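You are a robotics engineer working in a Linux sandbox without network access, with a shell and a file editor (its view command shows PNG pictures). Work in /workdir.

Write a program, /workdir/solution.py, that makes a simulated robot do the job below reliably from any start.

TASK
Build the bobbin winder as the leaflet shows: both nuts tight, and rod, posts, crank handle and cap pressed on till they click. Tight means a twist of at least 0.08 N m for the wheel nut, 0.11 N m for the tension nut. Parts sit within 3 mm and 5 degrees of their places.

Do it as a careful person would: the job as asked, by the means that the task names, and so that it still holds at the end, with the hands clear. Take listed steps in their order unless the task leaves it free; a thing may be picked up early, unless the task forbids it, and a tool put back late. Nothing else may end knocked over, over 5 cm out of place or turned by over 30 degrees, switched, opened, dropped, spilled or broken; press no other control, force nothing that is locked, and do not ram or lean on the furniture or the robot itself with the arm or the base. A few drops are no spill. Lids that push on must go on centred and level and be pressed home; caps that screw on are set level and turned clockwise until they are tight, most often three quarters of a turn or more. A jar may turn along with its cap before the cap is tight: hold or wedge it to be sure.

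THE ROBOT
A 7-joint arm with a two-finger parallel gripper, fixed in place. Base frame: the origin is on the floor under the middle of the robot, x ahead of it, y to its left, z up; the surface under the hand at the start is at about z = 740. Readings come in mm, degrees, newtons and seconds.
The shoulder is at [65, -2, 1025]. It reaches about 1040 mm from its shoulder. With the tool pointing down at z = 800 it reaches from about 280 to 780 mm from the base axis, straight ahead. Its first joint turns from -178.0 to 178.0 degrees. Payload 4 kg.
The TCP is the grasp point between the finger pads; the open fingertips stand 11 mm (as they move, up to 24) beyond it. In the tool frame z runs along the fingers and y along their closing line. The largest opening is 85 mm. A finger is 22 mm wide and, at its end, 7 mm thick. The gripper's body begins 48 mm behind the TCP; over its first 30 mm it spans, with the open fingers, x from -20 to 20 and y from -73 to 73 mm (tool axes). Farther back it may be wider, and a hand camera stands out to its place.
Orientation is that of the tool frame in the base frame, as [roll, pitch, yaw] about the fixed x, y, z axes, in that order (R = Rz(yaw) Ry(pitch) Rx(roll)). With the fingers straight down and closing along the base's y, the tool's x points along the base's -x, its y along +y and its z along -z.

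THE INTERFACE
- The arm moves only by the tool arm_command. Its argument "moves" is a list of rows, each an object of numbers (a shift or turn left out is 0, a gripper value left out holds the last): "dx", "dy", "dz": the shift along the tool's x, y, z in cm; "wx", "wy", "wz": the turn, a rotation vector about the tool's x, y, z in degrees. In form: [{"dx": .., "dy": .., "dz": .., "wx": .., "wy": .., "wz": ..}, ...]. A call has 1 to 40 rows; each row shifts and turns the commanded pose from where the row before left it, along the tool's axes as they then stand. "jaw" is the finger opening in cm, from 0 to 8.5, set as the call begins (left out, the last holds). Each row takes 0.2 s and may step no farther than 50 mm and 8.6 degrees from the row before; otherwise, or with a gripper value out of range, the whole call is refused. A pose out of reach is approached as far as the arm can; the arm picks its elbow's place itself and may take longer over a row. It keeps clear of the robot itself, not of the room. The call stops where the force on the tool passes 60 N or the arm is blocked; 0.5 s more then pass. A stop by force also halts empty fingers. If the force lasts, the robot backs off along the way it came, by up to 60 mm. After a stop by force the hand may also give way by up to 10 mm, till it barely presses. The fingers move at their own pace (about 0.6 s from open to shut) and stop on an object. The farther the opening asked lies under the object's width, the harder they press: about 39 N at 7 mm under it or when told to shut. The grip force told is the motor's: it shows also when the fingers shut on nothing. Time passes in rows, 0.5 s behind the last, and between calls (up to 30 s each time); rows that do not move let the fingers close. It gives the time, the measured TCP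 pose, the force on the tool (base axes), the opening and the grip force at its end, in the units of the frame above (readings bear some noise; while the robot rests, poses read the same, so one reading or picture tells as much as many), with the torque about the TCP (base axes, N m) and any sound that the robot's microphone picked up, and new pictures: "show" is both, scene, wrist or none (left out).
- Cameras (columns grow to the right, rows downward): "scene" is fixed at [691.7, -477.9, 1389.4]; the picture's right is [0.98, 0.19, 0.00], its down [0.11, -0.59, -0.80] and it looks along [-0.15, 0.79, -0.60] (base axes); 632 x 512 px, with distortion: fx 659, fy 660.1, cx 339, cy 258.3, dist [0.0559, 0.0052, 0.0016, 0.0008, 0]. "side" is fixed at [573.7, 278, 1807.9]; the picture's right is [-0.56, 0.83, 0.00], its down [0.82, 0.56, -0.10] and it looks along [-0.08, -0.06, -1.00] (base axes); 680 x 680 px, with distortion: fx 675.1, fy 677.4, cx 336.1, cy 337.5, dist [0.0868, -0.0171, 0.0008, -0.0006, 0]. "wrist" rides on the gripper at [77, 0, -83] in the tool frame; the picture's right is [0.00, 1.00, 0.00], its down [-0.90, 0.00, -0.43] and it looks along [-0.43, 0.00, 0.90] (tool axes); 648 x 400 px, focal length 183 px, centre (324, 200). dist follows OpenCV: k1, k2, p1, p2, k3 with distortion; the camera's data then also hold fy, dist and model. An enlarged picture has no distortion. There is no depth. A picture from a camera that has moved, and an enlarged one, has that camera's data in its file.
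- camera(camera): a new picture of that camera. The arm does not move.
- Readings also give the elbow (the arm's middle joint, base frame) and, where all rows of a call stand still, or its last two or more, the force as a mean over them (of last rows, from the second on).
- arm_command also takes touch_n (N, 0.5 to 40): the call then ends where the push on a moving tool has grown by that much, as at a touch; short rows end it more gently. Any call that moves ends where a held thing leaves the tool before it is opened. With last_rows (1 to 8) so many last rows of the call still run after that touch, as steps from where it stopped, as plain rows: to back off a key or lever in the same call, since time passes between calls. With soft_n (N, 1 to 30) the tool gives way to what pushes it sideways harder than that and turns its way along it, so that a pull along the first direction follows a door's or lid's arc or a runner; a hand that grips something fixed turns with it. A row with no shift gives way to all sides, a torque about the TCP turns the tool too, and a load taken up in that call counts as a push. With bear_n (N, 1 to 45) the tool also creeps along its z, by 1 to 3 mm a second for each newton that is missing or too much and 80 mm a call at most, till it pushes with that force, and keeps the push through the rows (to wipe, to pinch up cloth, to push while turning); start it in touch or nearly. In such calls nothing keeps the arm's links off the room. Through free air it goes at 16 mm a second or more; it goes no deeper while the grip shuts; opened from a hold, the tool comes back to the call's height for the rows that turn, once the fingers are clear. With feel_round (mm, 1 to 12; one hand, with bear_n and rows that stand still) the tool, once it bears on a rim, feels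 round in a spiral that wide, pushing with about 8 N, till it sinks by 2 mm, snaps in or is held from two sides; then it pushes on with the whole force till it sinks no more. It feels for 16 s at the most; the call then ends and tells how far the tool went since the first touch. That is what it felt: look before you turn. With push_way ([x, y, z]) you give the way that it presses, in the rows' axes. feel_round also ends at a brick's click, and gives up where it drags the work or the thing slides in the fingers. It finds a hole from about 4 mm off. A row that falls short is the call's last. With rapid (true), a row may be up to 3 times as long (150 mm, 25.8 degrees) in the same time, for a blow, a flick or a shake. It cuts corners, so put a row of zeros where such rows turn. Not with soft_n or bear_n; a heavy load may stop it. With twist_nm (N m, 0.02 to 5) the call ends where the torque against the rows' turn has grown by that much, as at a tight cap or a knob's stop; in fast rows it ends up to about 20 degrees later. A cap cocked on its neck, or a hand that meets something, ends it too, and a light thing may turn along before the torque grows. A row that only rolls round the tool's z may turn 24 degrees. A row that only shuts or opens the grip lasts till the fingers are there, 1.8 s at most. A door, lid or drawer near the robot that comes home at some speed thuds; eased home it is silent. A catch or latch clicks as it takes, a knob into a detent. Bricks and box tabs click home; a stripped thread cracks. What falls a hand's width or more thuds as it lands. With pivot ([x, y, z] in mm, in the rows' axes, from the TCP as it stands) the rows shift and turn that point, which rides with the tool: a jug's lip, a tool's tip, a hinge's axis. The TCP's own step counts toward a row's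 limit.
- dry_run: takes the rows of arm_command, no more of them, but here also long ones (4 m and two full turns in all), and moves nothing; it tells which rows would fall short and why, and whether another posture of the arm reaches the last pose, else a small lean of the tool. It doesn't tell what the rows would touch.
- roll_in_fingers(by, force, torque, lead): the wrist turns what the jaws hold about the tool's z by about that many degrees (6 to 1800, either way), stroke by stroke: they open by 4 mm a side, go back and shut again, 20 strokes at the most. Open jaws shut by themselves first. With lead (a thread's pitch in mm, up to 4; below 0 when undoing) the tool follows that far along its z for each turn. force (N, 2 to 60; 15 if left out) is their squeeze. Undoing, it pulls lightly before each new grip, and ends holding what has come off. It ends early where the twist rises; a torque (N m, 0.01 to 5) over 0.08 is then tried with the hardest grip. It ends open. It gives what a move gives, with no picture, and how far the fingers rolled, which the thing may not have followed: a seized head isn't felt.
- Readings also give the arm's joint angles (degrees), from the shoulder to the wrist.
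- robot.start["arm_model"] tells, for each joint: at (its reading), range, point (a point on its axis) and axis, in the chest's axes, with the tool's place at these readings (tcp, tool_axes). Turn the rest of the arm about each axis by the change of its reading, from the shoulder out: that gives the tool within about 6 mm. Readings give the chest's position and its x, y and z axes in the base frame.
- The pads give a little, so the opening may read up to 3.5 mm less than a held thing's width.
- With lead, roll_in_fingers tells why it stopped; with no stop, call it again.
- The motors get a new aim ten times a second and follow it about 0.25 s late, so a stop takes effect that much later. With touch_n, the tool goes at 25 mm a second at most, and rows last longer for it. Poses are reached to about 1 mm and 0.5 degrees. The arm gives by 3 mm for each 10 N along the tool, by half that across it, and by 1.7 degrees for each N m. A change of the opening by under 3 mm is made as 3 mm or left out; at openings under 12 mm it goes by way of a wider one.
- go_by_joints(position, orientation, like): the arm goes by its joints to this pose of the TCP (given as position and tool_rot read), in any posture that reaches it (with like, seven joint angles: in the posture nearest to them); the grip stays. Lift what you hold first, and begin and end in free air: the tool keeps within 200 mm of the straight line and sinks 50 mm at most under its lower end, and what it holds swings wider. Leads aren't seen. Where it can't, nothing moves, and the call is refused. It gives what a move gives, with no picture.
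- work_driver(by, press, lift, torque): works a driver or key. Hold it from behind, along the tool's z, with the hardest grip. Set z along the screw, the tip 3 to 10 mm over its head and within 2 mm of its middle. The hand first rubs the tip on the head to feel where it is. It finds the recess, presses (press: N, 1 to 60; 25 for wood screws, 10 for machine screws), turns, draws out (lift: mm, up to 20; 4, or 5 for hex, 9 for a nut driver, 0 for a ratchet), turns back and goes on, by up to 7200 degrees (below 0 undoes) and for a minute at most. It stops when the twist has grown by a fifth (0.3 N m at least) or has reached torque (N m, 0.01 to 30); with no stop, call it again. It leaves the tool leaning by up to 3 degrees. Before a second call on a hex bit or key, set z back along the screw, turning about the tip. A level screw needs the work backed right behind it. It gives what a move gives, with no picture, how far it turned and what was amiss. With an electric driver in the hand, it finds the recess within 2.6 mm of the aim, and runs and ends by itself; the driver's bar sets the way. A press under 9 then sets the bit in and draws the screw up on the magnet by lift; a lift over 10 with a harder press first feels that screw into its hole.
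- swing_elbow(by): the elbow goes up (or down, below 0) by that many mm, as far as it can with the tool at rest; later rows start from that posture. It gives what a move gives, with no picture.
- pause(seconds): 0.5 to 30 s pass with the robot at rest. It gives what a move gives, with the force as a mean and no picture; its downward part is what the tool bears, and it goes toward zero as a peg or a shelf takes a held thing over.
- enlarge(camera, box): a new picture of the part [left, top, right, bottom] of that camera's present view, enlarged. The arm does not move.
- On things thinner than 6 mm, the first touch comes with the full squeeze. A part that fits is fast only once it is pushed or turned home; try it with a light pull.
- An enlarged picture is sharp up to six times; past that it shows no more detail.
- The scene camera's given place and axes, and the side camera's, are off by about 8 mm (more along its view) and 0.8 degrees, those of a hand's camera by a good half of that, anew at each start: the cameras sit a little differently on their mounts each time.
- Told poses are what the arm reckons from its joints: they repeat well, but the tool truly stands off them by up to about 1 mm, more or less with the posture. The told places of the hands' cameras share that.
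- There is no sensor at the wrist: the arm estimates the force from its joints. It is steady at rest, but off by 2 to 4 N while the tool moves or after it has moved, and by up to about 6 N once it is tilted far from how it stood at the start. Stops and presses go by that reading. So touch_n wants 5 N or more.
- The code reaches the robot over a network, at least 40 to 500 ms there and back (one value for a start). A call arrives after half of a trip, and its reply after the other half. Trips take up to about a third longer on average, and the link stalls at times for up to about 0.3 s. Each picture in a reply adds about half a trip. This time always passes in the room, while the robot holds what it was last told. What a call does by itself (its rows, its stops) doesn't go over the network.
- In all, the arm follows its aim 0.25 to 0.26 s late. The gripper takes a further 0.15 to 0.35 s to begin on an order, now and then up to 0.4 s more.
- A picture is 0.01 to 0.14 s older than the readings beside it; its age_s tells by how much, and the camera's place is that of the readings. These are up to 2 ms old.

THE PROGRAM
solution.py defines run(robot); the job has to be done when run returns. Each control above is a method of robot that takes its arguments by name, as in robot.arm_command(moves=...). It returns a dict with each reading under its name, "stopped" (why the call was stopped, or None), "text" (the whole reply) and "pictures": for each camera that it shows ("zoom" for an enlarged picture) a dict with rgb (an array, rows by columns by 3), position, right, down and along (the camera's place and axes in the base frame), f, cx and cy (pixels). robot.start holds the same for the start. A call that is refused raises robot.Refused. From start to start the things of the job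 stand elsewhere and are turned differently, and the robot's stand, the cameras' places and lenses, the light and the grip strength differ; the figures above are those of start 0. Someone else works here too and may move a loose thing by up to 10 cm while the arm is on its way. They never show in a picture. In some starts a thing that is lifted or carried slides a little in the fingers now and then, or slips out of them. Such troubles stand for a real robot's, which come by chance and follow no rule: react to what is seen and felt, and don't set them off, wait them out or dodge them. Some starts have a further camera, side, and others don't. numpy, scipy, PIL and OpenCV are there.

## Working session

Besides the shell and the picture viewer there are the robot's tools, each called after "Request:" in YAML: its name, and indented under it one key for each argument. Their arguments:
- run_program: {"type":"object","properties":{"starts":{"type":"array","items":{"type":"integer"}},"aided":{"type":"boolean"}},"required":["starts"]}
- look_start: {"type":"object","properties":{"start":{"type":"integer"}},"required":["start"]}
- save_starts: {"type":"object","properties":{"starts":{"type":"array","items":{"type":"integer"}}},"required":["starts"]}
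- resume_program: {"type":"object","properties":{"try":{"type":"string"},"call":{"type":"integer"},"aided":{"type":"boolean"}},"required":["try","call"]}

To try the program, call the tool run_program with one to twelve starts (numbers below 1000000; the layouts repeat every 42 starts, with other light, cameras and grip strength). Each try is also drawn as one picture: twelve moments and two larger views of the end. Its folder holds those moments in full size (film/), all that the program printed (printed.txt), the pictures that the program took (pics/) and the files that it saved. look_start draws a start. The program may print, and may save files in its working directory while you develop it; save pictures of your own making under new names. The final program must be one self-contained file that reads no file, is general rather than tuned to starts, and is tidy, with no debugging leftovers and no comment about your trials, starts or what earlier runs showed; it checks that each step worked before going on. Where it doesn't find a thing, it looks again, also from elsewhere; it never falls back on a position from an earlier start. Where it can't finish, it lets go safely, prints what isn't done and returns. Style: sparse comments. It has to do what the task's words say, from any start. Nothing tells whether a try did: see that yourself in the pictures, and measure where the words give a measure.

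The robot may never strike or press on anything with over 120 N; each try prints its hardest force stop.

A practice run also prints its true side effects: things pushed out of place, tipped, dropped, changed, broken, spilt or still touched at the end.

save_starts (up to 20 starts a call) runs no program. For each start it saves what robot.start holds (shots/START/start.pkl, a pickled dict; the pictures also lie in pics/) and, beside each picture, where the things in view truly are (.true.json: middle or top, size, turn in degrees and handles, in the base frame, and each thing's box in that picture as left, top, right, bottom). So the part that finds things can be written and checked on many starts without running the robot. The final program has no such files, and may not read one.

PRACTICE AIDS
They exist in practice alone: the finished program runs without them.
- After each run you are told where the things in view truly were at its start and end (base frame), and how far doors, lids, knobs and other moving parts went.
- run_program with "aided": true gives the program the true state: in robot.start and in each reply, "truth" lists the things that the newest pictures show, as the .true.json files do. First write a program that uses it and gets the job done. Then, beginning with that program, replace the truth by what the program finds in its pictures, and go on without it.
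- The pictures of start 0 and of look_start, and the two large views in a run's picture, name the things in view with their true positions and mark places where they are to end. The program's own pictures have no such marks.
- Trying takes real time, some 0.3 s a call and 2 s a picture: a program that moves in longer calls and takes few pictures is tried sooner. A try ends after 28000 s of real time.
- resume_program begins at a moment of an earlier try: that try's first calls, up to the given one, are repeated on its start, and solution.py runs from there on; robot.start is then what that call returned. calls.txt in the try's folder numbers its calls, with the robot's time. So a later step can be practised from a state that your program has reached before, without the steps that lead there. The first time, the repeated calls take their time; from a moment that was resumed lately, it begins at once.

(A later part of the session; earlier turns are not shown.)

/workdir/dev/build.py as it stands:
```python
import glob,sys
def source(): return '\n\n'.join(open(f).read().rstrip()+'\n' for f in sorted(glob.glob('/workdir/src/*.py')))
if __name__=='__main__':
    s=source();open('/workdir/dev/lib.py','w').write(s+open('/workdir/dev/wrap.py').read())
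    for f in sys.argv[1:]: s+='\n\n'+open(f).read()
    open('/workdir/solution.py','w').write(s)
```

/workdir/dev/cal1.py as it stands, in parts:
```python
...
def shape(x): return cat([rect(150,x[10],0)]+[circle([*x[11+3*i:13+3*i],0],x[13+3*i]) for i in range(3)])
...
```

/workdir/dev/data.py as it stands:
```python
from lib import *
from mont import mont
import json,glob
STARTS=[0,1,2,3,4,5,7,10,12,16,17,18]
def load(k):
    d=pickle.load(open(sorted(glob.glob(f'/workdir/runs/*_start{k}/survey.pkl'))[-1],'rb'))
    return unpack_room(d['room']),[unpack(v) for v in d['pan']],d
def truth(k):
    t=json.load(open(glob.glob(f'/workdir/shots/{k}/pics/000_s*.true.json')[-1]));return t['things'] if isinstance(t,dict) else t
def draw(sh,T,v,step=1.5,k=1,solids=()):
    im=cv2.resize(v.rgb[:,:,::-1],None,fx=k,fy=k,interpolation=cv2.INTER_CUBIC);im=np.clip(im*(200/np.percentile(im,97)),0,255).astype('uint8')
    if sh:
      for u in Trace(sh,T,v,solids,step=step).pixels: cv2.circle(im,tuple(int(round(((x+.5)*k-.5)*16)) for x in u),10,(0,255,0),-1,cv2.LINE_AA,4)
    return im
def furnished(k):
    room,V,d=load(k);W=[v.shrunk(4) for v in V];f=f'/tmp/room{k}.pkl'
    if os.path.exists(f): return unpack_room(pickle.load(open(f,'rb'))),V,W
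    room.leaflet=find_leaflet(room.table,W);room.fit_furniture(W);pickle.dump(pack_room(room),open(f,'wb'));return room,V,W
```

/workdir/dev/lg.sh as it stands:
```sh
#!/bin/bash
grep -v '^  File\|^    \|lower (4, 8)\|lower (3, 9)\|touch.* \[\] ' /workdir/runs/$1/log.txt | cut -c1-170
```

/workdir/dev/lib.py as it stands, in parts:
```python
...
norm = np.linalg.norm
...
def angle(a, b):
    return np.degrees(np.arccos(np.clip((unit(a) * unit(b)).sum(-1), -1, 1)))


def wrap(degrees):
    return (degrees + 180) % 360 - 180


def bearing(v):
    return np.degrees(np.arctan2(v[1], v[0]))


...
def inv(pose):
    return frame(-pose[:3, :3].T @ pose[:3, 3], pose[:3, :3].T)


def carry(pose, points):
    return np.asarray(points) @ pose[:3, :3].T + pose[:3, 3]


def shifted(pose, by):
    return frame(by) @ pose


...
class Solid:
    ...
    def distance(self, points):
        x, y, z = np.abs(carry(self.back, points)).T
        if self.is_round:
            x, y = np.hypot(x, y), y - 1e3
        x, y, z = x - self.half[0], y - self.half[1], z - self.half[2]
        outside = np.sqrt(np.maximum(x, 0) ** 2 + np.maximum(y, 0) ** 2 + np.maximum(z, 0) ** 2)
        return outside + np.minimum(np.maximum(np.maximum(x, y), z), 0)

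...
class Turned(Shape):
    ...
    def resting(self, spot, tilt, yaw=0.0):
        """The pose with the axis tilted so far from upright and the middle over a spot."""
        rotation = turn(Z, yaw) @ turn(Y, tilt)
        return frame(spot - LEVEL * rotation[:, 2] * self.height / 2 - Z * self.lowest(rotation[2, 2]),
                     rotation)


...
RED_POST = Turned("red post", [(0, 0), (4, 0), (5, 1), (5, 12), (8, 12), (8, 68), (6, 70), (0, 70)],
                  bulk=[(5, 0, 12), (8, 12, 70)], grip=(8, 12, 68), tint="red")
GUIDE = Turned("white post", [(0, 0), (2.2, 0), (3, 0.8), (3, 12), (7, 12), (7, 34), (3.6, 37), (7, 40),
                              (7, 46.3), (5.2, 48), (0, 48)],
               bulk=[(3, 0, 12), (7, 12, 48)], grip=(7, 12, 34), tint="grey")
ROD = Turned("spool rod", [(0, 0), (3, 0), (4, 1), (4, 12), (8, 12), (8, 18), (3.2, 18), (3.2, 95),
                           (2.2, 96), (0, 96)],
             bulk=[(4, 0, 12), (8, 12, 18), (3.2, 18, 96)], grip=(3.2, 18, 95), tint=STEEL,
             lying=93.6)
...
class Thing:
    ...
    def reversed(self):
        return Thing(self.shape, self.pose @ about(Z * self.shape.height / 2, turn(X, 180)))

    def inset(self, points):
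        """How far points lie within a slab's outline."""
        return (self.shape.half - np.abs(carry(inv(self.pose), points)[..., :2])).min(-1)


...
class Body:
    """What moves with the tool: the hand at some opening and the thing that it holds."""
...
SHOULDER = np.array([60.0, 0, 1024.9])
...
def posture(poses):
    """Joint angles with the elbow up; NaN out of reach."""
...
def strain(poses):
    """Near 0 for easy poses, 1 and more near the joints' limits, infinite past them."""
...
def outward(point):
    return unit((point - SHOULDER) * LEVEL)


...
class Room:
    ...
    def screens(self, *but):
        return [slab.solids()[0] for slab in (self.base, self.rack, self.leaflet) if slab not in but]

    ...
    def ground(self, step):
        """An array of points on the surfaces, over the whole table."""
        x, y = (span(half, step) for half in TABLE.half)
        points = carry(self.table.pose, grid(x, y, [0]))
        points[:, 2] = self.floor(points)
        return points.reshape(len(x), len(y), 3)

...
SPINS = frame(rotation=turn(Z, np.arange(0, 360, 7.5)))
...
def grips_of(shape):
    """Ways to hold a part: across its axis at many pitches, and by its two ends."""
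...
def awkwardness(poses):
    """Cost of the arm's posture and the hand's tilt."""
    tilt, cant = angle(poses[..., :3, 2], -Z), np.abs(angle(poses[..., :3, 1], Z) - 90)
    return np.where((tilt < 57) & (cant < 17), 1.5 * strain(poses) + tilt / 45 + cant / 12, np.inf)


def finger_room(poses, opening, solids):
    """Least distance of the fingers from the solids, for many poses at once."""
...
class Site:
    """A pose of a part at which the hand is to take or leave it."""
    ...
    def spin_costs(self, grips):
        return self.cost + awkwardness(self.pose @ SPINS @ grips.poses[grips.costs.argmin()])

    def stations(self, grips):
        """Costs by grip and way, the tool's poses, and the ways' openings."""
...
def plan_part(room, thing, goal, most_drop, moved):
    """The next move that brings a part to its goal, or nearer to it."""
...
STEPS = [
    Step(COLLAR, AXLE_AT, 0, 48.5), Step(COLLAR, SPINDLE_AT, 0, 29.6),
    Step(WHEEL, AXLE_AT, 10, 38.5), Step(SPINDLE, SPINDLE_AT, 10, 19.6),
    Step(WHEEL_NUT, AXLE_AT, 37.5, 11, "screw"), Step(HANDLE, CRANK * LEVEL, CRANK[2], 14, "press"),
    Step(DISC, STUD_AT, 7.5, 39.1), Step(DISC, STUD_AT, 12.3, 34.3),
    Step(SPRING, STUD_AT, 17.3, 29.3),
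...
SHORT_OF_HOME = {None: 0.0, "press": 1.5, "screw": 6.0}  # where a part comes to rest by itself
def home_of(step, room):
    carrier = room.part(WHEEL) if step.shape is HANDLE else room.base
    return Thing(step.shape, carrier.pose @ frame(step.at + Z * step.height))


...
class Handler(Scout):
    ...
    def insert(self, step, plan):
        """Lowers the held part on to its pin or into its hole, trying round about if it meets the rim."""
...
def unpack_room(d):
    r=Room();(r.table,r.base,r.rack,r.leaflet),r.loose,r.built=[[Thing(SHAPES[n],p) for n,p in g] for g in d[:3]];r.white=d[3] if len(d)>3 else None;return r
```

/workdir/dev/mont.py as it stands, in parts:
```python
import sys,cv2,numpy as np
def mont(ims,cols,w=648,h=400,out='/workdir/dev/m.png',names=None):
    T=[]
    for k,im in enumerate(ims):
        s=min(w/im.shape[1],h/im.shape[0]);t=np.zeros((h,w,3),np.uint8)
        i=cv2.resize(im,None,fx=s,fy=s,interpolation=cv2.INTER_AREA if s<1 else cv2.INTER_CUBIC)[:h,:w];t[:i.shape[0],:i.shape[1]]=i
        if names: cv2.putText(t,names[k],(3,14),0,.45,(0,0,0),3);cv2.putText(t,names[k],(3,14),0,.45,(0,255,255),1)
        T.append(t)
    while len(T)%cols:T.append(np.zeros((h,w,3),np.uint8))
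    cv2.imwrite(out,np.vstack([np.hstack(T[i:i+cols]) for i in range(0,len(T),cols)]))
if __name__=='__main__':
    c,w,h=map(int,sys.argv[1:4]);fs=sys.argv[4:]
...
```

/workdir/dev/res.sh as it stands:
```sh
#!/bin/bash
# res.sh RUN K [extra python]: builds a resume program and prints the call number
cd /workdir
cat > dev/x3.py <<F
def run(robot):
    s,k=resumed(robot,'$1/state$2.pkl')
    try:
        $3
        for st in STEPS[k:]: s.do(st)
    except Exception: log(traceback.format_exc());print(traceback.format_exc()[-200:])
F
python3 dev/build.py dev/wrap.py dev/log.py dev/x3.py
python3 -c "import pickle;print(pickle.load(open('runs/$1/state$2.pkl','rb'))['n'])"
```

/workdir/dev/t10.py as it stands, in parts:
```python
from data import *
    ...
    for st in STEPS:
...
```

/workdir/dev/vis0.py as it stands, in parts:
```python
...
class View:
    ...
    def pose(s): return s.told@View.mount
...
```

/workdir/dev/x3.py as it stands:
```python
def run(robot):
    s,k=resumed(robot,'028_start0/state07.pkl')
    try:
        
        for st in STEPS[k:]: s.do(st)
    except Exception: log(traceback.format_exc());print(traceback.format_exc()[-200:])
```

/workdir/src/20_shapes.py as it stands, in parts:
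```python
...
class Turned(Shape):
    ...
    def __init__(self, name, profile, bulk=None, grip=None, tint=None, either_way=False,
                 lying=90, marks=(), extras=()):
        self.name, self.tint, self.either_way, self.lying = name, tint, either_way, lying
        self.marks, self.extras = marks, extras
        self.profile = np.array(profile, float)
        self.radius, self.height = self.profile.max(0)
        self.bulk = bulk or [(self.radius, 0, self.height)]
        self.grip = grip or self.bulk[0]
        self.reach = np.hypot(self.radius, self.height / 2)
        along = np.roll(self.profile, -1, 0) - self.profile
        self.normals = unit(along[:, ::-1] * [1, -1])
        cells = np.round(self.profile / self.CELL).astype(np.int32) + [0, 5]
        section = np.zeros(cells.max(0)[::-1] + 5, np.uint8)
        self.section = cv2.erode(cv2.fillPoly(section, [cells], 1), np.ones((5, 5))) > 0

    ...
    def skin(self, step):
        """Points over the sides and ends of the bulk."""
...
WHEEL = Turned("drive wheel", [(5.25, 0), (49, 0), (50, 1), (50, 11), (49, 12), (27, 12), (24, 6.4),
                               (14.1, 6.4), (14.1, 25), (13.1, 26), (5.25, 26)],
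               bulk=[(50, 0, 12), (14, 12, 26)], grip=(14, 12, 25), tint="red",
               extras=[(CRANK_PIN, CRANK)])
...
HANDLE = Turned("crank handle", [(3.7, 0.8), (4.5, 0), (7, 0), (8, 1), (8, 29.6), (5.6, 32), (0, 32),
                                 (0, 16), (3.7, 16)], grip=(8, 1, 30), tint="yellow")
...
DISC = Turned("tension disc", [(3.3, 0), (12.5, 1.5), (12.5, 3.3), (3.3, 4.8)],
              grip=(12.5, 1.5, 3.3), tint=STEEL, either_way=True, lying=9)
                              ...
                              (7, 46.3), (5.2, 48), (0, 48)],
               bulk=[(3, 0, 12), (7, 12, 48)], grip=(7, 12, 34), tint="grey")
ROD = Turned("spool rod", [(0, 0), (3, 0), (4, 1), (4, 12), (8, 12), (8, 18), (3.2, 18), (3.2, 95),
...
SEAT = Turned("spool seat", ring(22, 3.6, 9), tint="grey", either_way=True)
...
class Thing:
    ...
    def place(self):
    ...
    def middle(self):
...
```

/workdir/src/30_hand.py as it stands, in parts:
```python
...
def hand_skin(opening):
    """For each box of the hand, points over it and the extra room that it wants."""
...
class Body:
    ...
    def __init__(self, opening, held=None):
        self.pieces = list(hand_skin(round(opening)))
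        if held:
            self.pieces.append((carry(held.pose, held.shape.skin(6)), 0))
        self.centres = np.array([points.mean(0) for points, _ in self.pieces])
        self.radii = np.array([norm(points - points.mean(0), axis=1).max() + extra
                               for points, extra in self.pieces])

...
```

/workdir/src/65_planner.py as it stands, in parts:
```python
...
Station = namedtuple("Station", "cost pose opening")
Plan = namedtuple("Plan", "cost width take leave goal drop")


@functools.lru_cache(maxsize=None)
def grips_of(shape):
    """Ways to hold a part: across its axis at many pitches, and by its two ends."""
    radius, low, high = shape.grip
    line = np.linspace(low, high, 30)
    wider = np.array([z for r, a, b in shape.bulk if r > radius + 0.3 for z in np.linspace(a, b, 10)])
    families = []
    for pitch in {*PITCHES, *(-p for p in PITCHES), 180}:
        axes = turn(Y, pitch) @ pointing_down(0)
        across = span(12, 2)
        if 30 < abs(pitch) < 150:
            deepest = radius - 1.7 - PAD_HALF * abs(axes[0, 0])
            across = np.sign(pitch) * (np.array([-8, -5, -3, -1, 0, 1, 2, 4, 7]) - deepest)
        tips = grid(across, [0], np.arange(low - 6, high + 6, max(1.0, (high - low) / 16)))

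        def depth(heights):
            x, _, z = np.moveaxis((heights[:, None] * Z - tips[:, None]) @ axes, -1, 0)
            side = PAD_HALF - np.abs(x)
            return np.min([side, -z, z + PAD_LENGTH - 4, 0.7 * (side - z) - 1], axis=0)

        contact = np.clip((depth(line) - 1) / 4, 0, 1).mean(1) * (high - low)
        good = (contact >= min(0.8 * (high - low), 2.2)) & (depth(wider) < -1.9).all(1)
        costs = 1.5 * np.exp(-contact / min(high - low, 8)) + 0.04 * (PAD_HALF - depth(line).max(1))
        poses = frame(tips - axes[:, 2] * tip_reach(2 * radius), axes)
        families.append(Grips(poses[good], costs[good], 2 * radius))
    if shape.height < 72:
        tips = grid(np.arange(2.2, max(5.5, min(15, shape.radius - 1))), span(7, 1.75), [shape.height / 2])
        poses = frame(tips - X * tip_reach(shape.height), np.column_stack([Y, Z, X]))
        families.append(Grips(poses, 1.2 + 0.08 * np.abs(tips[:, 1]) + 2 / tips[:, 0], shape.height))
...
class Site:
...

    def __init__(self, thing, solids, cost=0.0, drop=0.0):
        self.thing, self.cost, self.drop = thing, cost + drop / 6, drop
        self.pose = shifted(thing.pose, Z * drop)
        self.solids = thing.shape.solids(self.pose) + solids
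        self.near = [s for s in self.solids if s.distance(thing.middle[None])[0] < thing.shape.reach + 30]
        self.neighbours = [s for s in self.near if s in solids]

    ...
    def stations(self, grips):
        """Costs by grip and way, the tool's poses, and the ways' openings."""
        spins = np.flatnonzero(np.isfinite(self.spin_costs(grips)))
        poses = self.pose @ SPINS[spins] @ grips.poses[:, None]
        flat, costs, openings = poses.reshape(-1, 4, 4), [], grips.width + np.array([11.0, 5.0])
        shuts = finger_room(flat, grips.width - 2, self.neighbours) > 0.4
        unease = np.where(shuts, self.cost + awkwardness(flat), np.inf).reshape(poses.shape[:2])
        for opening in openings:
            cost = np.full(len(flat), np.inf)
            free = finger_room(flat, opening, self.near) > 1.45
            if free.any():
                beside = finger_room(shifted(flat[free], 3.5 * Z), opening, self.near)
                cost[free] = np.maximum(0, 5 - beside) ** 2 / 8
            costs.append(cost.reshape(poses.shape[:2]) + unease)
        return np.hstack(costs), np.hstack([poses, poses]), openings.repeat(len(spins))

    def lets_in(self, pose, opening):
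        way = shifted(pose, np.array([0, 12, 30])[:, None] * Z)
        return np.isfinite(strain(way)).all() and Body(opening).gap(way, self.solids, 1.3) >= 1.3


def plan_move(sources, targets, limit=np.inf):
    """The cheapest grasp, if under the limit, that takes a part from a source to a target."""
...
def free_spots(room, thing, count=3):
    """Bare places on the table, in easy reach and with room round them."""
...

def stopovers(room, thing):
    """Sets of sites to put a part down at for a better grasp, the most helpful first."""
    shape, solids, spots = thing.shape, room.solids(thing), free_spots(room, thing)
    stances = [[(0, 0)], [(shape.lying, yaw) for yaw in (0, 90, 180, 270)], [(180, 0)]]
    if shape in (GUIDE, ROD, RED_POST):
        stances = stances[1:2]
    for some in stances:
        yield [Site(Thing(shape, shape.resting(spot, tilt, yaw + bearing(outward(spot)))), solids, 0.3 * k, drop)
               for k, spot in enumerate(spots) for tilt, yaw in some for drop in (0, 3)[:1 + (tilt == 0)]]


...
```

```bash
cd /workdir && dev/lg.sh 030_start0 | grep -v ' base \|took' | cut -c1-140 | head -110
```

```text
576 873 STEP 7 tension disc cpu 0.44
584 884  inspect tension disc [250. 371. 768.] moved [ 0.74 -0.59  0.36] tilt 0 a 0.54
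584 884   plan 1.35 tilts 0 0 w 25.00 36.00 36.00 drop 3 held [-4.   0.  24.5] q [ 63.  37.   0. 111.  -0.  32.  -3.] [ 36.  39.   0. 101.  
589 891   held [-0.07 -0.04 -0.01] -0.1deg s39 a0.49 | [ 1.48 -0.02 -4.37] -23.7deg s27 a0.37 
594 898   held [-0.03  0.02 -0.  ] -0.0deg s33 a0.43 | [-5.25  0.14  6.3 ] -4.7deg s23 a0.34 
599 908   lower (1.2, 7) [ 0.24  0.46 -0.32] F [-0.9 -0.4  0.7]
608 918  check tension disc 1.46 [0.44 0.52 1.46] a 0.56
608 918 STEP 8 tension spring cpu 1.32
616 928  inspect tension spring [480. 605. 749.] moved [ 0.05 -0.92  0.04] tilt 0 a 0.36
616 928   plan 1.01 tilts 12 12 w 13.60 24.60 24.60 drop 0 held [-2.79 -0.   27.94] q [ 59.  68.   0.  42.   9.  61. -48.] [ 29.  37.   0. 1
621 936   held [-0.19 -0.04  0.  ] 0.0deg s27 a0.36 | [-2.22  0.18  6.63] -19.6deg s57 a0.48 
627 944   held [ 0.14  0.01 -0.01] -0.2deg s22 a0.32 | [-8.93 -0.17  3.79] -22.8deg s49 a0.44 
632 953   lower (1.2, 7) [0.26 0.85 0.77] F [ 0.2 -3.   4.8]
641 964  check tension spring -1.04 [ 0.38  0.92 -1.04] a 0.48
641 964 STEP 9 tension nut cpu 2.57
649 974  inspect tension nut [166. 379. 747.] moved [ 0.81 -1.3  -0.31] tilt 0 a 0.59
649 974   plan 0.88 tilts 0 0 w 22.00 33.00 33.00 drop 0 held [ 0.    0.   25.12] q [ 74.  38.   0. 117.  -0.  26. -52.] [ 37.  36.   0. 100
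656 984   held [-0.16  0.01 -0.  ] -0.0deg s45 a0.51 | [-0.04  0.01 -0.16] 0.1deg s45 a0.51 
661 990   held [-0.04 -0.01 -0.  ] -0.1deg s42 a0.48 | [ 0.03 -0.   -0.1 ] -0.2deg s42 a0.49 
667 998   lower (1.2, 7) [ 0.05 -0.34  3.11] F [ 0.3 -0.9 -0.1]
676 1008  check tension nut 6.52 [ 0.17 -0.2   6.52] a 0.57
679 1073    roll {'by': 900, 'lead': 1, 'torque': 0.2} 880.00 [432.  278.6 827. ] -170.10 None []
680 1144    roll {'by': 900, 'lead': 1, 'torque': 0.2} 900.00 [432.5 278.4 823.7] -170.00 None []
681 1192    roll {'by': 900, 'lead': 1, 'torque': 0.2} 373.00 [431.6 278.3 822.3] -47.30 the twist at the wrist rose to the torque asked for
682 1203    roll {'by': 90, 'lead': 1, 'torque': 0.3} 2.00 [431.9 278.2 822.5] -52.00 the twist at the wrist rose to the torque asked for []
689 1211  check tension nut 0.81 [ 0.38 -0.14  0.81] a 0.55
689 1211 STEP 10 white post cpu 3.84
697 1220  inspect white post [584. 371. 748.] moved [0.71 0.31 0.83] tilt 90 a 0.48
697 1220   plan 0.45 tilts 0 0 w 14 25.00 25.00 drop 0 held [-22.5    0.    19.12] q [35. 61.  0. 59. -0. 61. 40.] [ 5. 49.  0. 86. -0. 45. 
702 1228   held [ 0.22  0.02 -0.  ] 0.2deg s44 a0.42 | [ 0.49  0.03 -0.29] 0.7deg s46 a0.42 
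708 1236   held [ 0.06  0.01 -0.  ] 0.1deg s33 a0.35 | [ 0.42  0.04 -0.47] 0.4deg s37 a0.36 
709 1239   lower (1.5, 6) [-0.56 -0.21  1.27] F [-0.1 -0.6  3.6]
717 1248  inspect white post [599.  45. 748.] moved [-0.76  1.16  0.3 ] tilt 90 a 0.47
717 1248   plan 0.45 tilts 0 0 w 14 25.00 25.00 drop 0 held [-22.5    0.    19.12] q [ 5. 49.  0. 86. -0. 45. -0.] [ 5. 49.  0. 86. -0. 45. 
722 1256   held [ 0.17  0.14 -0.01] 0.2deg s37 a0.37 | [ 0.63  0.17 -0.53] 0.9deg s45 a0.41 
726 1260   held [ 0.02 -0.04 -0.  ] 0.0deg s31 a0.33 | [-0.37 -0.07  0.46] -0.4deg s27 a0.31 
727 1263   lower (1.5, 6) [-0.03 -0.35  1.1 ] F [-0.4 -0.8  1.2]
735 1273  inspect white post [600.  43. 748.] moved [-0.32 -0.05  0.02] tilt 90 a 0.47
735 1273   plan 0.45 tilts 0 0 w 14 25.00 25.00 drop 0 held [-22.5    0.    19.12] q [ 5. 49.  0. 86. -0. 45. -1.] [ 5. 49.  0. 86. -0. 45. 
740 1281   held [ 0.27  0.14 -0.01] 0.2deg s39 a0.37 | [ 0.85  0.18 -0.68] 1.0deg s44 a0.40 
744 1284   held [ 0.03 -0.04 -0.  ] 0.1deg s32 a0.34 | [ 0.41 -0.01 -0.45] 0.6deg s34 a0.35 
745 1288   lower (1.5, 6) [ 0.32 -0.02  1.02] F [-1.9 -0.7  3.9]
753 1297  inspect white post [600.  44. 748.] moved [0.25 0.03 0.09] tilt 90 a 0.47
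753 1297   plan 0.45 tilts 0 0 w 14 25.00 25.00 drop 0 held [-22.5    0.    19.12] q [ 5. 49.  0. 86. -0. 45. -0.] [ 5. 49.  0. 86. -0. 45. 
758 1305   held [-0.09  0.04 -0.  ] 0.1deg s39 a0.39 | [ 0.42  0.06 -0.63] 0.6deg s49 a0.43 
762 1309   held [ 0.02 -0.02 -0.  ] -0.0deg s30 a0.33 | [ 0.6   0.03 -0.73] 0.5deg s34 a0.35 
763 1312   lower (1.5, 6) [-0.42 -0.1   0.39] F [ 1.2 -0.1  0.7]
771 1321  inspect white post [599.  43. 748.] moved [-0.64 -0.17  0.02] tilt 90 a 0.47
771 1321   plan 0.45 tilts 0 0 w 14 25.00 25.00 drop 0 held [-22.5    0.    19.12] q [ 5. 49.  0. 86.  0. 45. -0.] [ 5. 49.  0. 86. -0. 45. 
776 1329   held [-0.02  0.03 -0.01] 0.1deg s32 a0.35 | [ 0.65  0.07 -0.82] 0.9deg s44 a0.40 
780 1332   held [ 0.01 -0.01 -0.  ] 0.0deg s30 a0.34 | [ 0.72  0.05 -0.89] 0.6deg s38 a0.37 
781 1335   lower (1.5, 6) [-0.18 -0.57  0.53] F [-1.4 -0.1  0.9]
783 1338 Traceback (most recent call last):
<run_path>.Setback: there is no way to take the white post
```

```bash
cd /workdir/dev && export OMP_NUM_THREADS=1 && cat > t11.py <<'E'
from data import *
from collections import Counter
def why(self,pose,opening):
    way=shifted(pose,np.array([0,12,30])[:,None]*Z)
    if not np.isfinite(strain(way)).all(): return 'strain'
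    for n,(pts,ex) in enumerate(Body(opening).pieces):
        for s in self.solids:
            if min(s.distance(carry(w,pts)).min() for w in way)-ex<1.3: return 'box%d %s'%(n,s.half.round().astype(int))
    return 'ok'
def explain(room,th,goal):
    solids=room.solids(th)
    for g in sorted(grips_of(th.shape),key=lambda g:angle(g.poses[0,:3,2],-Z)*np.sign(g.poses[0,2,0])):
        out=[]
        for site in (Site(th,solids),Site(goal,solids)):
            if not np.isfinite(site.spin_costs(g)).any(): break
            c,P,O=site.stations(g);ks=[k for k in np.argsort(c,axis=None)[:600:20] if np.isfinite(c.flat[k])]
            out.append('%d/%d grips %.1f %s'%(np.isfinite(c).any(1).sum(),len(c),c.min(),dict(Counter(why(site,P.reshape(-1,4,4)[k],O[k%len(O)]) for k in ks))))
        else: print(round(angle(g.poses[0,:3,2],-Z)*np.sign(g.poses[0,2,0])),' || '.join(out))
if __name__=='__main__':
    a=sys.argv[1];d=pickle.load(open(f'/tmp/found{a}.pkl' if a.isdigit() else '/workdir/runs/'+a,'rb'));room=unpack_room(d if a.isdigit() else d['room'])
    for st in STEPS[len(room.built):]:
        home=home_of(st,room);goal=Thing(st.shape,shifted(home.pose,Z*SHORT_OF_HOME[st.finish]))
        th=next((t for t in room.loose if t.shape is st.shape),None)
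        if sys.argv[2] in st.shape.name:
            for _ in range(int(sys.argv[3]) if len(sys.argv)>3 else 0): th.pose=plan_part(room,th,goal,3,0).goal.pose
            print(th.middle,th.axis);explain(room,th,goal);break
        if th: room.loose.remove(th)
        room.built.append(home)
E
python3 t11.py 030_start0/state10.pkl white 1; python3 t11.py 10 spindle 1
```

```text
[599.97  43.47 747.69] [1.   0.08 0.  ]
[597.92  -4.09 748.68] [ 1.   -0.01 -0.1 ]
```

```bash
cd /workdir && export OMP_NUM_THREADS=1 && python3 - <<'E'
p='src/65_planner.py';s=open(p).read()
a=s.index('def stopovers')
s=s[:a]+'''def sources_of(thing, solids):
    return [Site(end, solids) for end in (thing, thing.reversed())[:1 + thing.shape.either_way]]


def stopovers(room, thing, targets, limit):
    """Sites to put a part down at for a new grasp, with the cost of going on from there."""
    shape, solids, sites = thing.shape, room.solids(thing), []
    stances = [(0, 0), (180, 0)] * (shape not in (GUIDE, ROD, RED_POST))
    stances += [(shape.lying, yaw) for yaw in (180, 135, 225, 90, 270, 0)]
    for k, spot in enumerate(free_spots(room, thing)):
        for tilt, yaw in stances:
            laid = Thing(shape, shape.resting(spot, tilt, yaw + bearing(outward(spot))))
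            onward = plan_move(sources_of(laid, solids), targets, limit)
            cost = 0.3 * k + (onward.cost if onward else 12)
            if cost < limit:
                sites += [Site(laid, solids, cost, drop) for drop in (0, 3)[:1 + (tilt == 0)]]
    return sites


def plan_part(room, thing, goal, most_drop, moved):
    """The next move that brings a part to its goal, or nearer to it."""
    solids = room.solids(thing)
    sources = sources_of(thing, solids)
    targets = [Site(goal, solids, 0, drop) for drop in (0, 3, 6, 10, 16) if drop <= most_drop]
    direct = plan_move(sources, targets)
    if direct and (moved > 1 or direct.cost < 4.5):
        return direct
    cost = direct.cost if direct else np.inf
    return plan_move(sources, stopovers(room, thing, targets, cost - 1.5), cost + 1.5) or direct
'''
open(p,'w').write(s)
E
python3 dev/build.py; cd dev; (python3 t10.py 0 1 2 3 4 5 > /tmp/o1 2>&1 &  python3 t10.py 7 10 12 16 17 18 > /tmp/o2 2>&1; wait); cat /tmp/o1 /tmp/o2
```

```text
0 41s handle: 5.6(24>24)@90 3.5(45>45) 19s | post: 4.3(0>0)@90 3.8(37>53) 13s | seat: 2.7(31>31) 3s
1 39s handle: 5.9(23>0 end)@90 3.5(37>53) 18s | post: 5.8(0>0 end)@90 3.9(37>53) 11s | seat: 2.7(31>31) 4s
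2 42s wheel: 2.9(31>31) 0s | handle: 4.9(8>0)@90 3.5(37>53) 18s | post: 4.4(0>0)@90 3.4(45>45) 9s | seat: 2.5(31>31) 4s | cap: 6.4(53>37)@90 3.5(37>53) 6s
3 23s handle: 3.3(37>53) 1s | nut: 3.6(37>53) 1s | post: 5.4(0>0)@90 3.6(37>53) 12s | seat: 2.7(31>31) 4s
4 27s nut: 3.1(45>45) 1s | handle: 3.6(0>0)@90 3.2(53>37) 16s | post: 4.3(45>45) 1s | seat: 2.5(31>31) 4s
5 39s nut: 3.1(37>53) 0s | handle: 4.0(0>0)@90 3.6(37>53) 15s | post: 5.3(8>0)@90 3.8(37>53) 15s | seat: 2.5(31>31) 4s
7 38s handle: 4.1(0>0)@90 3.4(53>37) 18s | post: 6.2(0>0 end)@90 3.8(37>53) 11s | seat: 2.7(31>31) 3s | bobbin: 3.1(53>37) 0s
10 32s spindle: 6.4(6>6 end)@95 3.2(43>53) 11s | handle: 4.3(37>53) 0s | post: 5.5(0>0)@90 3.8(37>53) 13s | seat: 2.5(31>31) 3s
12 38s handle: 4.6(12>12)@90 3.5(37>53) 19s | disc: 2.2(12>12 d3) 0s | post: 7.4(0>0 end)@90 4.1(37>53) 11s | seat: 2.7(31>31) 3s
16 10s handle: 3.2(37>53) 1s | post: 3.5(37>53) 1s | seat: 2.7(31>31) 3s
17 38s handle: 3.1(37>53) 2s | nut: 3.8(53>37) 0s | post: NONE 13s | seat: 2.5(31>31) 4s | spool: 3.0(53>53) 4s | bobbin: 4.7(0>0)@90 4.1(53>37 d3) 12s
18 30s handle: 4.0(0>0)@90 3.6(37>53) 17s | post: 6.0(12>12)@90 4.1(37>53) 8s | seat: 2.5(31>31) 1s
```

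```bash
cd /workdir/dev && export OMP_NUM_THREADS=1 && cat > /tmp/a.py <<'E'
import sys;sys.path.insert(0,'/workdir/dev')
from t11 import *
room=unpack_room(pickle.load(open('/tmp/found17.pkl','rb')))
th=next(t for t in room.loose if t.shape is GUIDE)
print(th.middle,th.axis,'r',norm((th.middle-SHOULDER)[:2]),outward(th.middle),'rack frame',carry(inv(room.rack.pose),[th.place,th.place+th.axis*48]),'table inset',room.table.inset(th.middle))
print([(t.shape.name,round(norm(t.middle-th.middle))) for t in room.loose if norm(t.middle-th.middle)<110])
site=Site(th,room.solids(th))
for g in grips_of(GUIDE):
    P=site.pose@SPINS@g.poses[g.costs.argmin()];k=angle(P[:,:3,2],-Z).argmin()
    if angle(P[k,:3,2],-Z)>57: continue
    print(round(angle(g.poses[0,:3,2],-Z)*np.sign(g.poses[0,2,0])),g.width,posture(P[k]).round(),site.spin_costs(g).min().round(1),end=' ')
    if np.isfinite(site.spin_costs(g)).any():
        c,P,O=site.stations(g);ks=[k for k in np.argsort(c,axis=None)[:600:20] if np.isfinite(c.flat[k])]
        print('%d/%d grips %.1f %s'%(np.isfinite(c).any(1).sum(),len(c),c.min(),dict(Counter(why(site,P.reshape(-1,4,4)[k],O[k%len(O)]) for k in ks))),end='')
    print()
E
python3 /tmp/a.py; python3 - <<'E'
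import pickle
d=pickle.load(open('/workdir/shots/17/start.pkl','rb'))
print([j['range'] for j in d['arm_model']['joints']] if 'joints' in d['arm_model'] else d['arm_model'])
E
```

```text
[292.1  -19.09 747.29] [-0.35 -0.94  0.  ] r 232.87973424073255 [ 1.   -0.08 -0.  ] rack frame [[  30.68 -154.4    -8.62]
 [  75.73 -170.99   -8.62]] table inset 36.78414191195128
[('tension disc', 73), ('tension disc', 50), ('tension spring', 106), ('white post', 0)]
127 14 [  29.   46.    0.  127.   35.   43. -173.] 3.3 0/87 grips inf {}
-135 14 [ 32.  51.   0. 121.  34.  51.   6.] 1.0 0/82 grips inf {}
114 14 [  21.   38.    0.  135.   39.   29. -169.] 2.5 0/98 grips inf {}
-143 14 [ 35.  57.   0. 116.  32.  59.   5.] 1.2 0/80 grips inf {}
102 14 [  10.   33.    0.  142.   44.   15. -163.] 1.8 0/140 grips inf {}
-37 14 [ -61.   57.   -0.  133.  -56.   47. -169.] 4.1 0/82 grips inf {}
90 14 [  -4.   32.   -0.  146.    0.    2. -106.] 2.0 0/173 grips inf {}
-45 14 [ -57.   51.   -0.  138.  -62.   40. -169.] 4.4 0/84 grips inf {}
78 14 [-21.  33.  -0. 148. -94.  12.   5.] 2.1 0/145 grips inf {}
-53 14 [ -51.   46.   -0.  142.  -69.   34. -168.] inf 
66 14 [-37.  38.  -0. 147. -83.  23.  11.] 2.0 0/102 grips inf {}
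-66 14 [ -37.   38.   -0.  147.  -83.   23. -169.] 2.7 0/102 grips inf {}
53 14 [-51.  46.  -0. 142. -69.  34.  12.] 1.9 0/89 grips inf {}
-78 14 [ -21.   33.   -0.  148.  -94.   12. -175.] 2.1 0/145 grips inf {}
45 14 [-57.  51.  -0. 138. -62.  40.  11.] 1.6 0/84 grips inf {}
-90 14 [ -4.  32.  -0. 146.  -0.   2.  74.] 2.0 0/173 grips inf {}
37 14 [-61.  57.  -0. 133. -56.  47.  11.] 1.3 0/82 grips inf {}
-102 14 [ 10.  33.   0. 142.  44.  15.  17.] 1.7 0/140 grips inf {}
143 14 [  35.   57.    0.  116.   32.   59. -175.] inf 
-114 14 [ 21.  38.   0. 135.  39.  29.  11.] 1.0 0/98 grips inf {}
135 14 [  32.   51.    0.  121.   34.   51. -174.] 3.8 0/82 grips inf {}
-127 14 [ 29.  46.   0. 127.  35.  43.   7.] 0.8 0/87 grips inf {}
0 48.0 [ -5.  31.  -0. 146.   0.   3. -16.] 0.5 2/36 grips 3.9 {'box1 [ 85 145   8]': 1}
{'at': [12.69, 12.42, 39.24, 88.39, -7.9, 82.0, -153.01], 'range': [[-175.0, 175.0], [-126.0, 126.0], [-175.0, 175.0], [2.0, 145.0], [-175.0, 175.0], [-117.0, 117.0], [-175.0, 175.0]], 'point': [[60.0, 0.0, -128.4], [61.2, -5.2, 0.0], [106.7, -1.5, 205.5], [153.6, 14.1, 410.1], [340.3, -73.9, 380.2], [433.8, -121.4, 365.5], [433.9, -121.2, 198.1]], 'axis': [[0.0, 0.0, 1.0], [-0.2197, 0.9756, 0.0], [-0.2097, -0.0472, -0.9766], [0.4326, 0.8913, -0.136], [-0.8824, 0.4495, 0.1389], [0.4539, 0.891, 0.0001], [-0.0003, 0.0001, 1.0]], 'slides': [False, False, False, False, False, False, False], 'tcp': [434.0, -121.3, 56.0], 'tool_axes': [[-1.0, 0.0002, -0.0003], [0.0002, 1.0, -0.0001], [0.0003, -0.0001, -1.0]]}
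```

```bash
cd /workdir && export OMP_NUM_THREADS=1 && python3 - <<'E'
p='src/65_planner.py';s=open(p).read()
a=s.index('def stopovers')
s=s[:a]+'''def stopovers(shape, spot, solids, targets, limit):
    """Sites at a spot to put a part down at for a new grasp, with the cost of going on from there."""
    sites, stances = [], [(0, 0), (180, 0)] * (shape not in (GUIDE, ROD, RED_POST))
    for tilt, yaw in stances + [(shape.lying, yaw) for yaw in (180, 135, 225, 90, 270, 0)]:
        laid = Thing(shape, shape.resting(spot, tilt, yaw + bearing(outward(spot))))
        onward = plan_move(sources_of(laid, solids), targets, limit)
        cost = onward.cost if onward else DEAD_END
        if cost < limit:
            sites += [Site(laid, solids, cost, drop) for drop in (0, 3)[:1 + (tilt == 0)]]
    return sites


def plan_part(room, thing, goal, most_drop, moved):
    """The next move that brings a part to its goal, or nearer to it."""
    solids = room.solids(thing)
    sources = sources_of(thing, solids)
    targets = [Site(goal, solids, 0, drop) for drop in (0, 3, 6, 10, 16) if drop <= most_drop]
    direct, roundabout = plan_move(sources, targets), None
    if direct and (moved > 1 or direct.cost < 4.5):
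        return direct
    cost = direct.cost if direct else np.inf
    for spot in free_spots(room, thing):
        staged = plan_move(sources, stopovers(thing.shape, spot, solids, targets, cost - 1.5), cost + 1.5)
        if staged and staged.cost < DEAD_END:
            return staged
        roundabout = roundabout or staged
    return direct or roundabout
'''
s=s.replace('Plan = namedtuple("Plan", "cost width take leave goal drop")\n','Plan = namedtuple("Plan", "cost width take leave goal drop")\nDEAD_END = 14.0  # cost of a stopover from which a further one is needed\n')
s=s.replace("    line = np.linspace(low, high, 30)\n","    line = np.linspace(low, high, 30)\n    full = (line <= shape.waist[0]) | (line >= shape.waist[1])\n")
s=s.replace("contact = np.clip((depth(line) - 1) / 4, 0, 1).mean(1)","contact = (np.clip((depth(line) - 1) / 4, 0, 1) * full).mean(1)")
open(p,'w').write(s)
p='src/20_shapes.py';s=open(p).read()
s=s.replace("lying=90, marks=(), extras=()):","lying=90, waist=(0, 0), marks=(), extras=()):").replace("self.marks, self.extras = marks, extras","self.waist, self.marks, self.extras = waist, marks, extras")
s=s.replace('grip=(7, 12, 34), tint="grey")','grip=(7, 12, 46), waist=(34, 40), tint="grey")')
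open(p,'w').write(s)
E
python3 dev/build.py; cd dev; python3 t10.py 17; cat > t12.py <<'E'
from data import *
rng=np.random.default_rng(int(sys.argv[1]));n=bad=0;t0=time.time()
R=[unpack_room(pickle.load(open(f'/tmp/found{k}.pkl','rb'))) for k in STARTS]
if sys.argv[1]=='0':
  G=[]
  for room in R:
    for t in room.loose:
        if t.place[2]<room.table.place[2]+20 and t.middle[2]-room.table.place[2]<30 and t.shape not in(ROD,RED_POST):
            P=carry(t.pose,t.shape.skin(3));G.append([min(s.distance(P).min() for s in room.screens(room.leaflet)),room.leaflet.solids()[0].distance(P).min(),min(s.distance(P).min() for o in room.loose if o is not t for s in o.solids()),room.table.inset(t.middle)])
  print(np.sort(G,0)[:8].T)
while time.time()-t0<float(sys.argv[2]):
    k=rng.integers(len(R));room=R[k];th=room.loose[rng.integers(len(room.loose))];sh=th.shape
    if sh in(DISC,ROD,RED_POST): continue
    tilt=sh.lying if sh in(HANDLE,GUIDE) or (rng.random()<.4 and sh not in(WHEEL,SEAT)) else 0
    g=room.ground(5).reshape(-1,3);spot=g[rng.integers(len(g))];r=norm((spot-SHOULDER)[:2])
    new=Thing(sh,sh.resting(spot,tilt,rng.random()*360));P=carry(new.pose,sh.skin(3))
    gap=min(s.distance(P).min() for s in room.solids(room.table,th))
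    if spot[2]!=room.table.place[2] or not 195<r<880 or gap<6 or room.table.inset(spot)<25 or carry(inv(room.table.pose),spot)[1]>100 or (gap>30 and 260<r<800): continue
    old=th.pose;th.pose=new.pose;solids=room.solids(th);sp=free_spots(room,th)[0]
    sites=[Site(Thing(sh,sh.resting(sp,t,y+bearing(outward(sp)))),solids) for t,y in [(0,0)]+[(sh.lying,y) for y in(0,90,180,270)]]
    p=plan_move(sources_of(th,solids),sites);n+=1
    if not p: bad+=1;print(STARTS[k],sh.name,tilt,'r%.0f gap%.0f leaf%.0f ax%.0f'%(r,gap,room.leaflet.solids()[0].distance(P).min(),wrap(bearing(th.axis)-bearing(outward(spot)))),flush=True)
    th.pose=old
print(n,bad)
E
(python3 t12.py 0 200 > /tmp/o1 2>&1 &  python3 t12.py 1 200 > /tmp/o2 2>&1; wait); cat /tmp/o1 /tmp/o2
```

```text
17 31s handle: 3.1(37>53) 2s | nut: 3.8(53>37) 0s | post: NONE 12s | seat: 2.5(31>31) 4s | spool: 3.0(53>53) 3s | bobbin: 4.7(0>0)@90 4.1(53>37 d3) 4s
[[-0.4  -0.15 -0.12 -0.11  0.2   0.22  0.23  0.24]
 [17.93 20.6  21.97 22.03 22.07 22.17 23.05 23.24]
 [12.77 12.9  16.08 16.12 18.83 18.83 19.75 19.76]
 [ 6.52  7.01 11.94 12.04 12.04 12.22 12.4  13.2 ]]
4 brass collar 90 r693 gap13 leaf69 ax54
0 white post 90 r548 gap14 leaf285 ax98
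1 crank handle 90 r398 gap8 leaf188 ax-45
12 metal bobbin 90 r533 gap7 leaf132 ax160
5 white post 90 r783 gap12 leaf102 ax36
2 tension spring 90 r841 gap8 leaf8 ax-154
7 metal bobbin 90 r710 gap6 leaf14 ax-4
7 metal bobbin 90 r692 gap7 leaf27 ax-162
2 brass collar 90 r741 gap8 leaf53 ax26
1 crank handle 90 r689 gap18 leaf20 ax-61
2 brass collar 90 r865 gap16 leaf20 ax-19
1 white post 90 r327 gap7 leaf279 ax132
10 metal bobbin 0 r761 gap15 leaf48 ax-11
834 13
5 crank handle 90 r778 gap7 leaf97 ax146
7 tension spring 90 r718 gap10 leaf32 ax174
10 crank handle 90 r653 gap11 leaf116 ax72
12 white post 90 r580 gap7 leaf7 ax101
5 metal bobbin 90 r795 gap13 leaf102 ax-58
2 brass collar 0 r853 gap7 leaf40 ax-13
5 metal bobbin 0 r790 gap12 leaf101 ax-8
10 brass collar 0 r759 gap9 leaf107 ax-7
0 white post 90 r813 gap18 leaf143 ax84
10 brass collar 90 r582 gap10 leaf65 ax-85
17 crank handle 90 r810 gap29 leaf164 ax95
2 crank handle 90 r871 gap34 leaf203 ax89
10 white post 90 r782 gap26 leaf87 ax-74
822 13
```

```bash
cd /workdir/dev && export OMP_NUM_THREADS=1 && python3 /tmp/a.py | grep -v "0/.* inf {}\|inf $"; cat >> /tmp/a.py <<'E'
g=next(g for g in grips_of(GUIDE) if round(angle(g.poses[0,:3,2],-Z)*np.sign(g.poses[0,2,0]))==-114)
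P=(site.pose@SPINS@g.poses[:,None]);ok=np.isfinite(awkwardness(P.reshape(-1,4,4))).reshape(P.shape[:2])
fr=np.array([finger_room(P.reshape(-1,4,4),19,[s]).reshape(ok.shape) for s in site.near]);m=np.where(ok,fr.min(0),-9)
print([s.half for s in site.near])
for k in np.argsort(-m,axis=None)[:6]:
    i,j=np.unravel_index(k,m.shape);print('X',carry(g.poses[i],Z*24.4),angle(P[i,j,:3,1],Z).round(),fr[:,i,j])
print('X',[(round(angle(p[:3,1],Z)),posture(p).round()[3:]) for p in P[-1] if angle(p[:3,2],-Z)<30])
E
python3 /tmp/a.py | grep "^X\|^.array"
```

```text
[292.1  -19.09 747.29] [-0.35 -0.94  0.  ] r 232.87973424073255 [ 1.   -0.08 -0.  ] rack frame [[  30.68 -154.4    -8.62]
 [  75.73 -170.99   -8.62]] table inset 36.78414191195128
[('tension disc', 73), ('tension disc', 50), ('tension spring', 106), ('white post', 0)]
37 14 [-61.  57.  -0. 133. -57.  47.  11.] 1.3 1/76 grips 2.2 {'box3 [ 85 145   8]': 1}
0 48.0 [ -5.  31.  -0. 146.   0.   3. -16.] 0.5 2/36 grips 3.9 {'box1 [ 85 145   8]': 1}
[array([3., 3., 6.]), array([ 7.,  7., 18.]), array([420. , 294.5,  15. ]), array([ 85., 145.,   8.]), array([6., 6., 4.]), array([12.5, 12.5,  2.4])]
X [-0.8   0.   50.62] 90.0 [9.   2.53 2.25 0.84 9.   9.  ]
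X [-0.8   0.   48.49] 90.0 [9.   2.53 2.25 0.77 9.   9.  ]
X [-1.8   0.   50.62] 90.0 [9.   2.5  1.25 0.34 9.   9.  ]
X [-0.8   0.   48.49] 83.0 [9.   2.53 0.14 1.23 9.   9.  ]
X [-1.8   0.   48.49] 90.0 [ 9.    2.5   1.25 -0.23  9.    9.  ]
X [-1.8   0.   46.37] 90.0 [ 9.    2.5   1.25 -0.23  9.    9.  ]
X [(105, array([123.,  18.,  43.,  44.])), (98, array([129.,  26.,  36.,  31.])), (90, array([135.,  37.,  30.,  13.])), (83, array([140.,  54.,  27., -11.])), (75, array([145.,  72.,  27., -39.]))]
```

```bash
cd /workdir && export OMP_NUM_THREADS=1 && python3 - <<'E'
p='src/65_planner.py';s=open(p).read()
s=s.replace('''    def __init__(self, thing, solids, cost=0.0, drop=0.0):
        self.thing, self.cost, self.drop = thing, cost + drop / 6, drop
''','''    def __init__(self, thing, solids, cost=0.0, drop=0.0, snug=False):
        self.thing, self.cost, self.drop = thing, cost + drop / 6, drop
        self.plays, self.margin = ([3.5, 2.0], 0.7) if snug else ([11.0, 5.0], 1.3)
''')
s=s.replace("grips.width + np.array([11.0, 5.0])","grips.width + np.array(self.plays)")
s=s.replace("self.near) > 1.45","self.near) > self.margin + 0.15")
s=s.replace("        return np.isfinite(strain(way)).all() and Body(opening).gap(way, self.solids, 1.3) >= 1.3","        return (np.isfinite(strain(way)).all()\n                and Body(opening).gap(way, self.solids, self.margin) >= self.margin)")
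s=s.replace('''def sources_of(thing, solids):
    return [Site(end, solids) for''','''def sources_of(thing, solids, snug=False):
    return [Site(end, solids, snug=snug) for''')
s=s.replace("def plan_part(room, thing, goal, most_drop, moved):","def plan_part(room, thing, goal, most_drop, moved, snug=False):").replace("    sources = sources_of(thing, solids)\n","    sources = sources_of(thing, solids, snug)\n")
s=s.replace("    return direct or roundabout\n","    return direct or roundabout or (None if snug else plan_part(room, thing, goal, most_drop, moved, True))\n")
open(p,'w').write(s)
p='src/30_hand.py';s=open(p).read()
s=s.replace("hand_skin(round(opening))","hand_skin(round(2 * opening) / 2)")
open(p,'w').write(s)
E
python3 dev/build.py; cd dev; python3 t10.py 17; cd ..;  dev/res.sh 030_start0 10
```

```text
17 38s handle: 3.1(37>53) 1s | nut: 3.8(53>37) 0s | post: 8.9(45>45)@90 3.9(37>53) 18s | seat: 2.5(31>31) 4s | spool: 3.0(53>53) 4s | bobbin: 4.7(0>0)@90 4.1(53>37 d3) 5s
689
```

Request:
resume_program:
  try: "030_start0"
  call: 689
  aided: true

```text
start 0: the program ran to its end; ended at 1770 s after 390 calls; force stops 0; side effects: none; picture: runs/031_start0/film.png
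truly, at the start (base frame, mm): winder base middle [506.0, 265.0, 775.0], turned -44.0 degrees; brass collar middle [433.0, 618.0, 745.0], turned -44.0 degrees; brass collar middle [261.0, 555.0, 745.0], turned -46.0 degrees; drive wheel middle [676.0, 40.0, 753.0], turned 147.0 degrees; tyred spindle middle [672.0, 332.0, 764.0], turned -86.0 degrees; tension disc middle [250.0, 371.0, 766.0], turned -45.0 degrees; tension disc middle [291.0, 330.0, 766.0], turned -45.0 degrees; tension spring middle [480.0, 605.0, 748.0], turned 87.0 degrees; spool seat middle [815.0, 108.0, 744.0], turned 121.0 degrees; large spool middle [465.0, 104.0, 769.0], turned 38.0 degrees; metal bobbin middle [552.0, 455.0, 745.0], turned -151.0 degrees; metal bobbin middle [401.0, 223.0, 745.0], turned 117.0 degrees; metal bobbin middle [501.0, 513.0, 745.0], turned -55.0 degrees; wheel nut middle [221.0, 514.0, 746.0], turned 57.0 degrees; crank handle middle [843.0, 28.0, 748.0], turned 40.0 degrees; tension nut middle [167.0, 379.0, 746.0], turned -67.0 degrees
truly, at the end (base frame, mm): winder base middle [506.0, 265.0, 775.0], turned -44.0 degrees; brass collar middle [533.0, 249.0, 767.0], turned -97.0 degrees; drive wheel middle [577.0, 206.0, 785.0], turned -46.0 degrees; tyred spindle middle [533.0, 249.0, 796.0], turned -132.0 degrees; tension disc middle [432.0, 279.0, 777.0], turned -141.0 degrees; tension disc middle [433.0, 278.0, 772.0], turned -127.0 degrees; tension spring middle [432.0, 279.0, 788.0], turned 170.0 degrees; spool seat middle [454.0, 366.0, 773.0], turned 76.0 degrees; large spool middle [453.0, 366.0, 806.0], turned -8.0 degrees; metal bobbin middle [502.0, 333.0, 767.0], turned 172.0 degrees; metal bobbin middle [535.0, 306.0, 767.0], turned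 -145.0 degrees; metal bobbin middle [533.0, 250.0, 813.0], turned 24.0 degrees; wheel nut middle [577.0, 206.0, 806.0], turned -87.0 degrees; crank handle middle [604.0, 178.0, 800.0], turned -72.0 degrees; tension nut middle [432.0, 278.0, 802.0], turned -137.0 degrees; spool rod middle [454.0, 366.0, 798.0], turned -45.0 degrees
```

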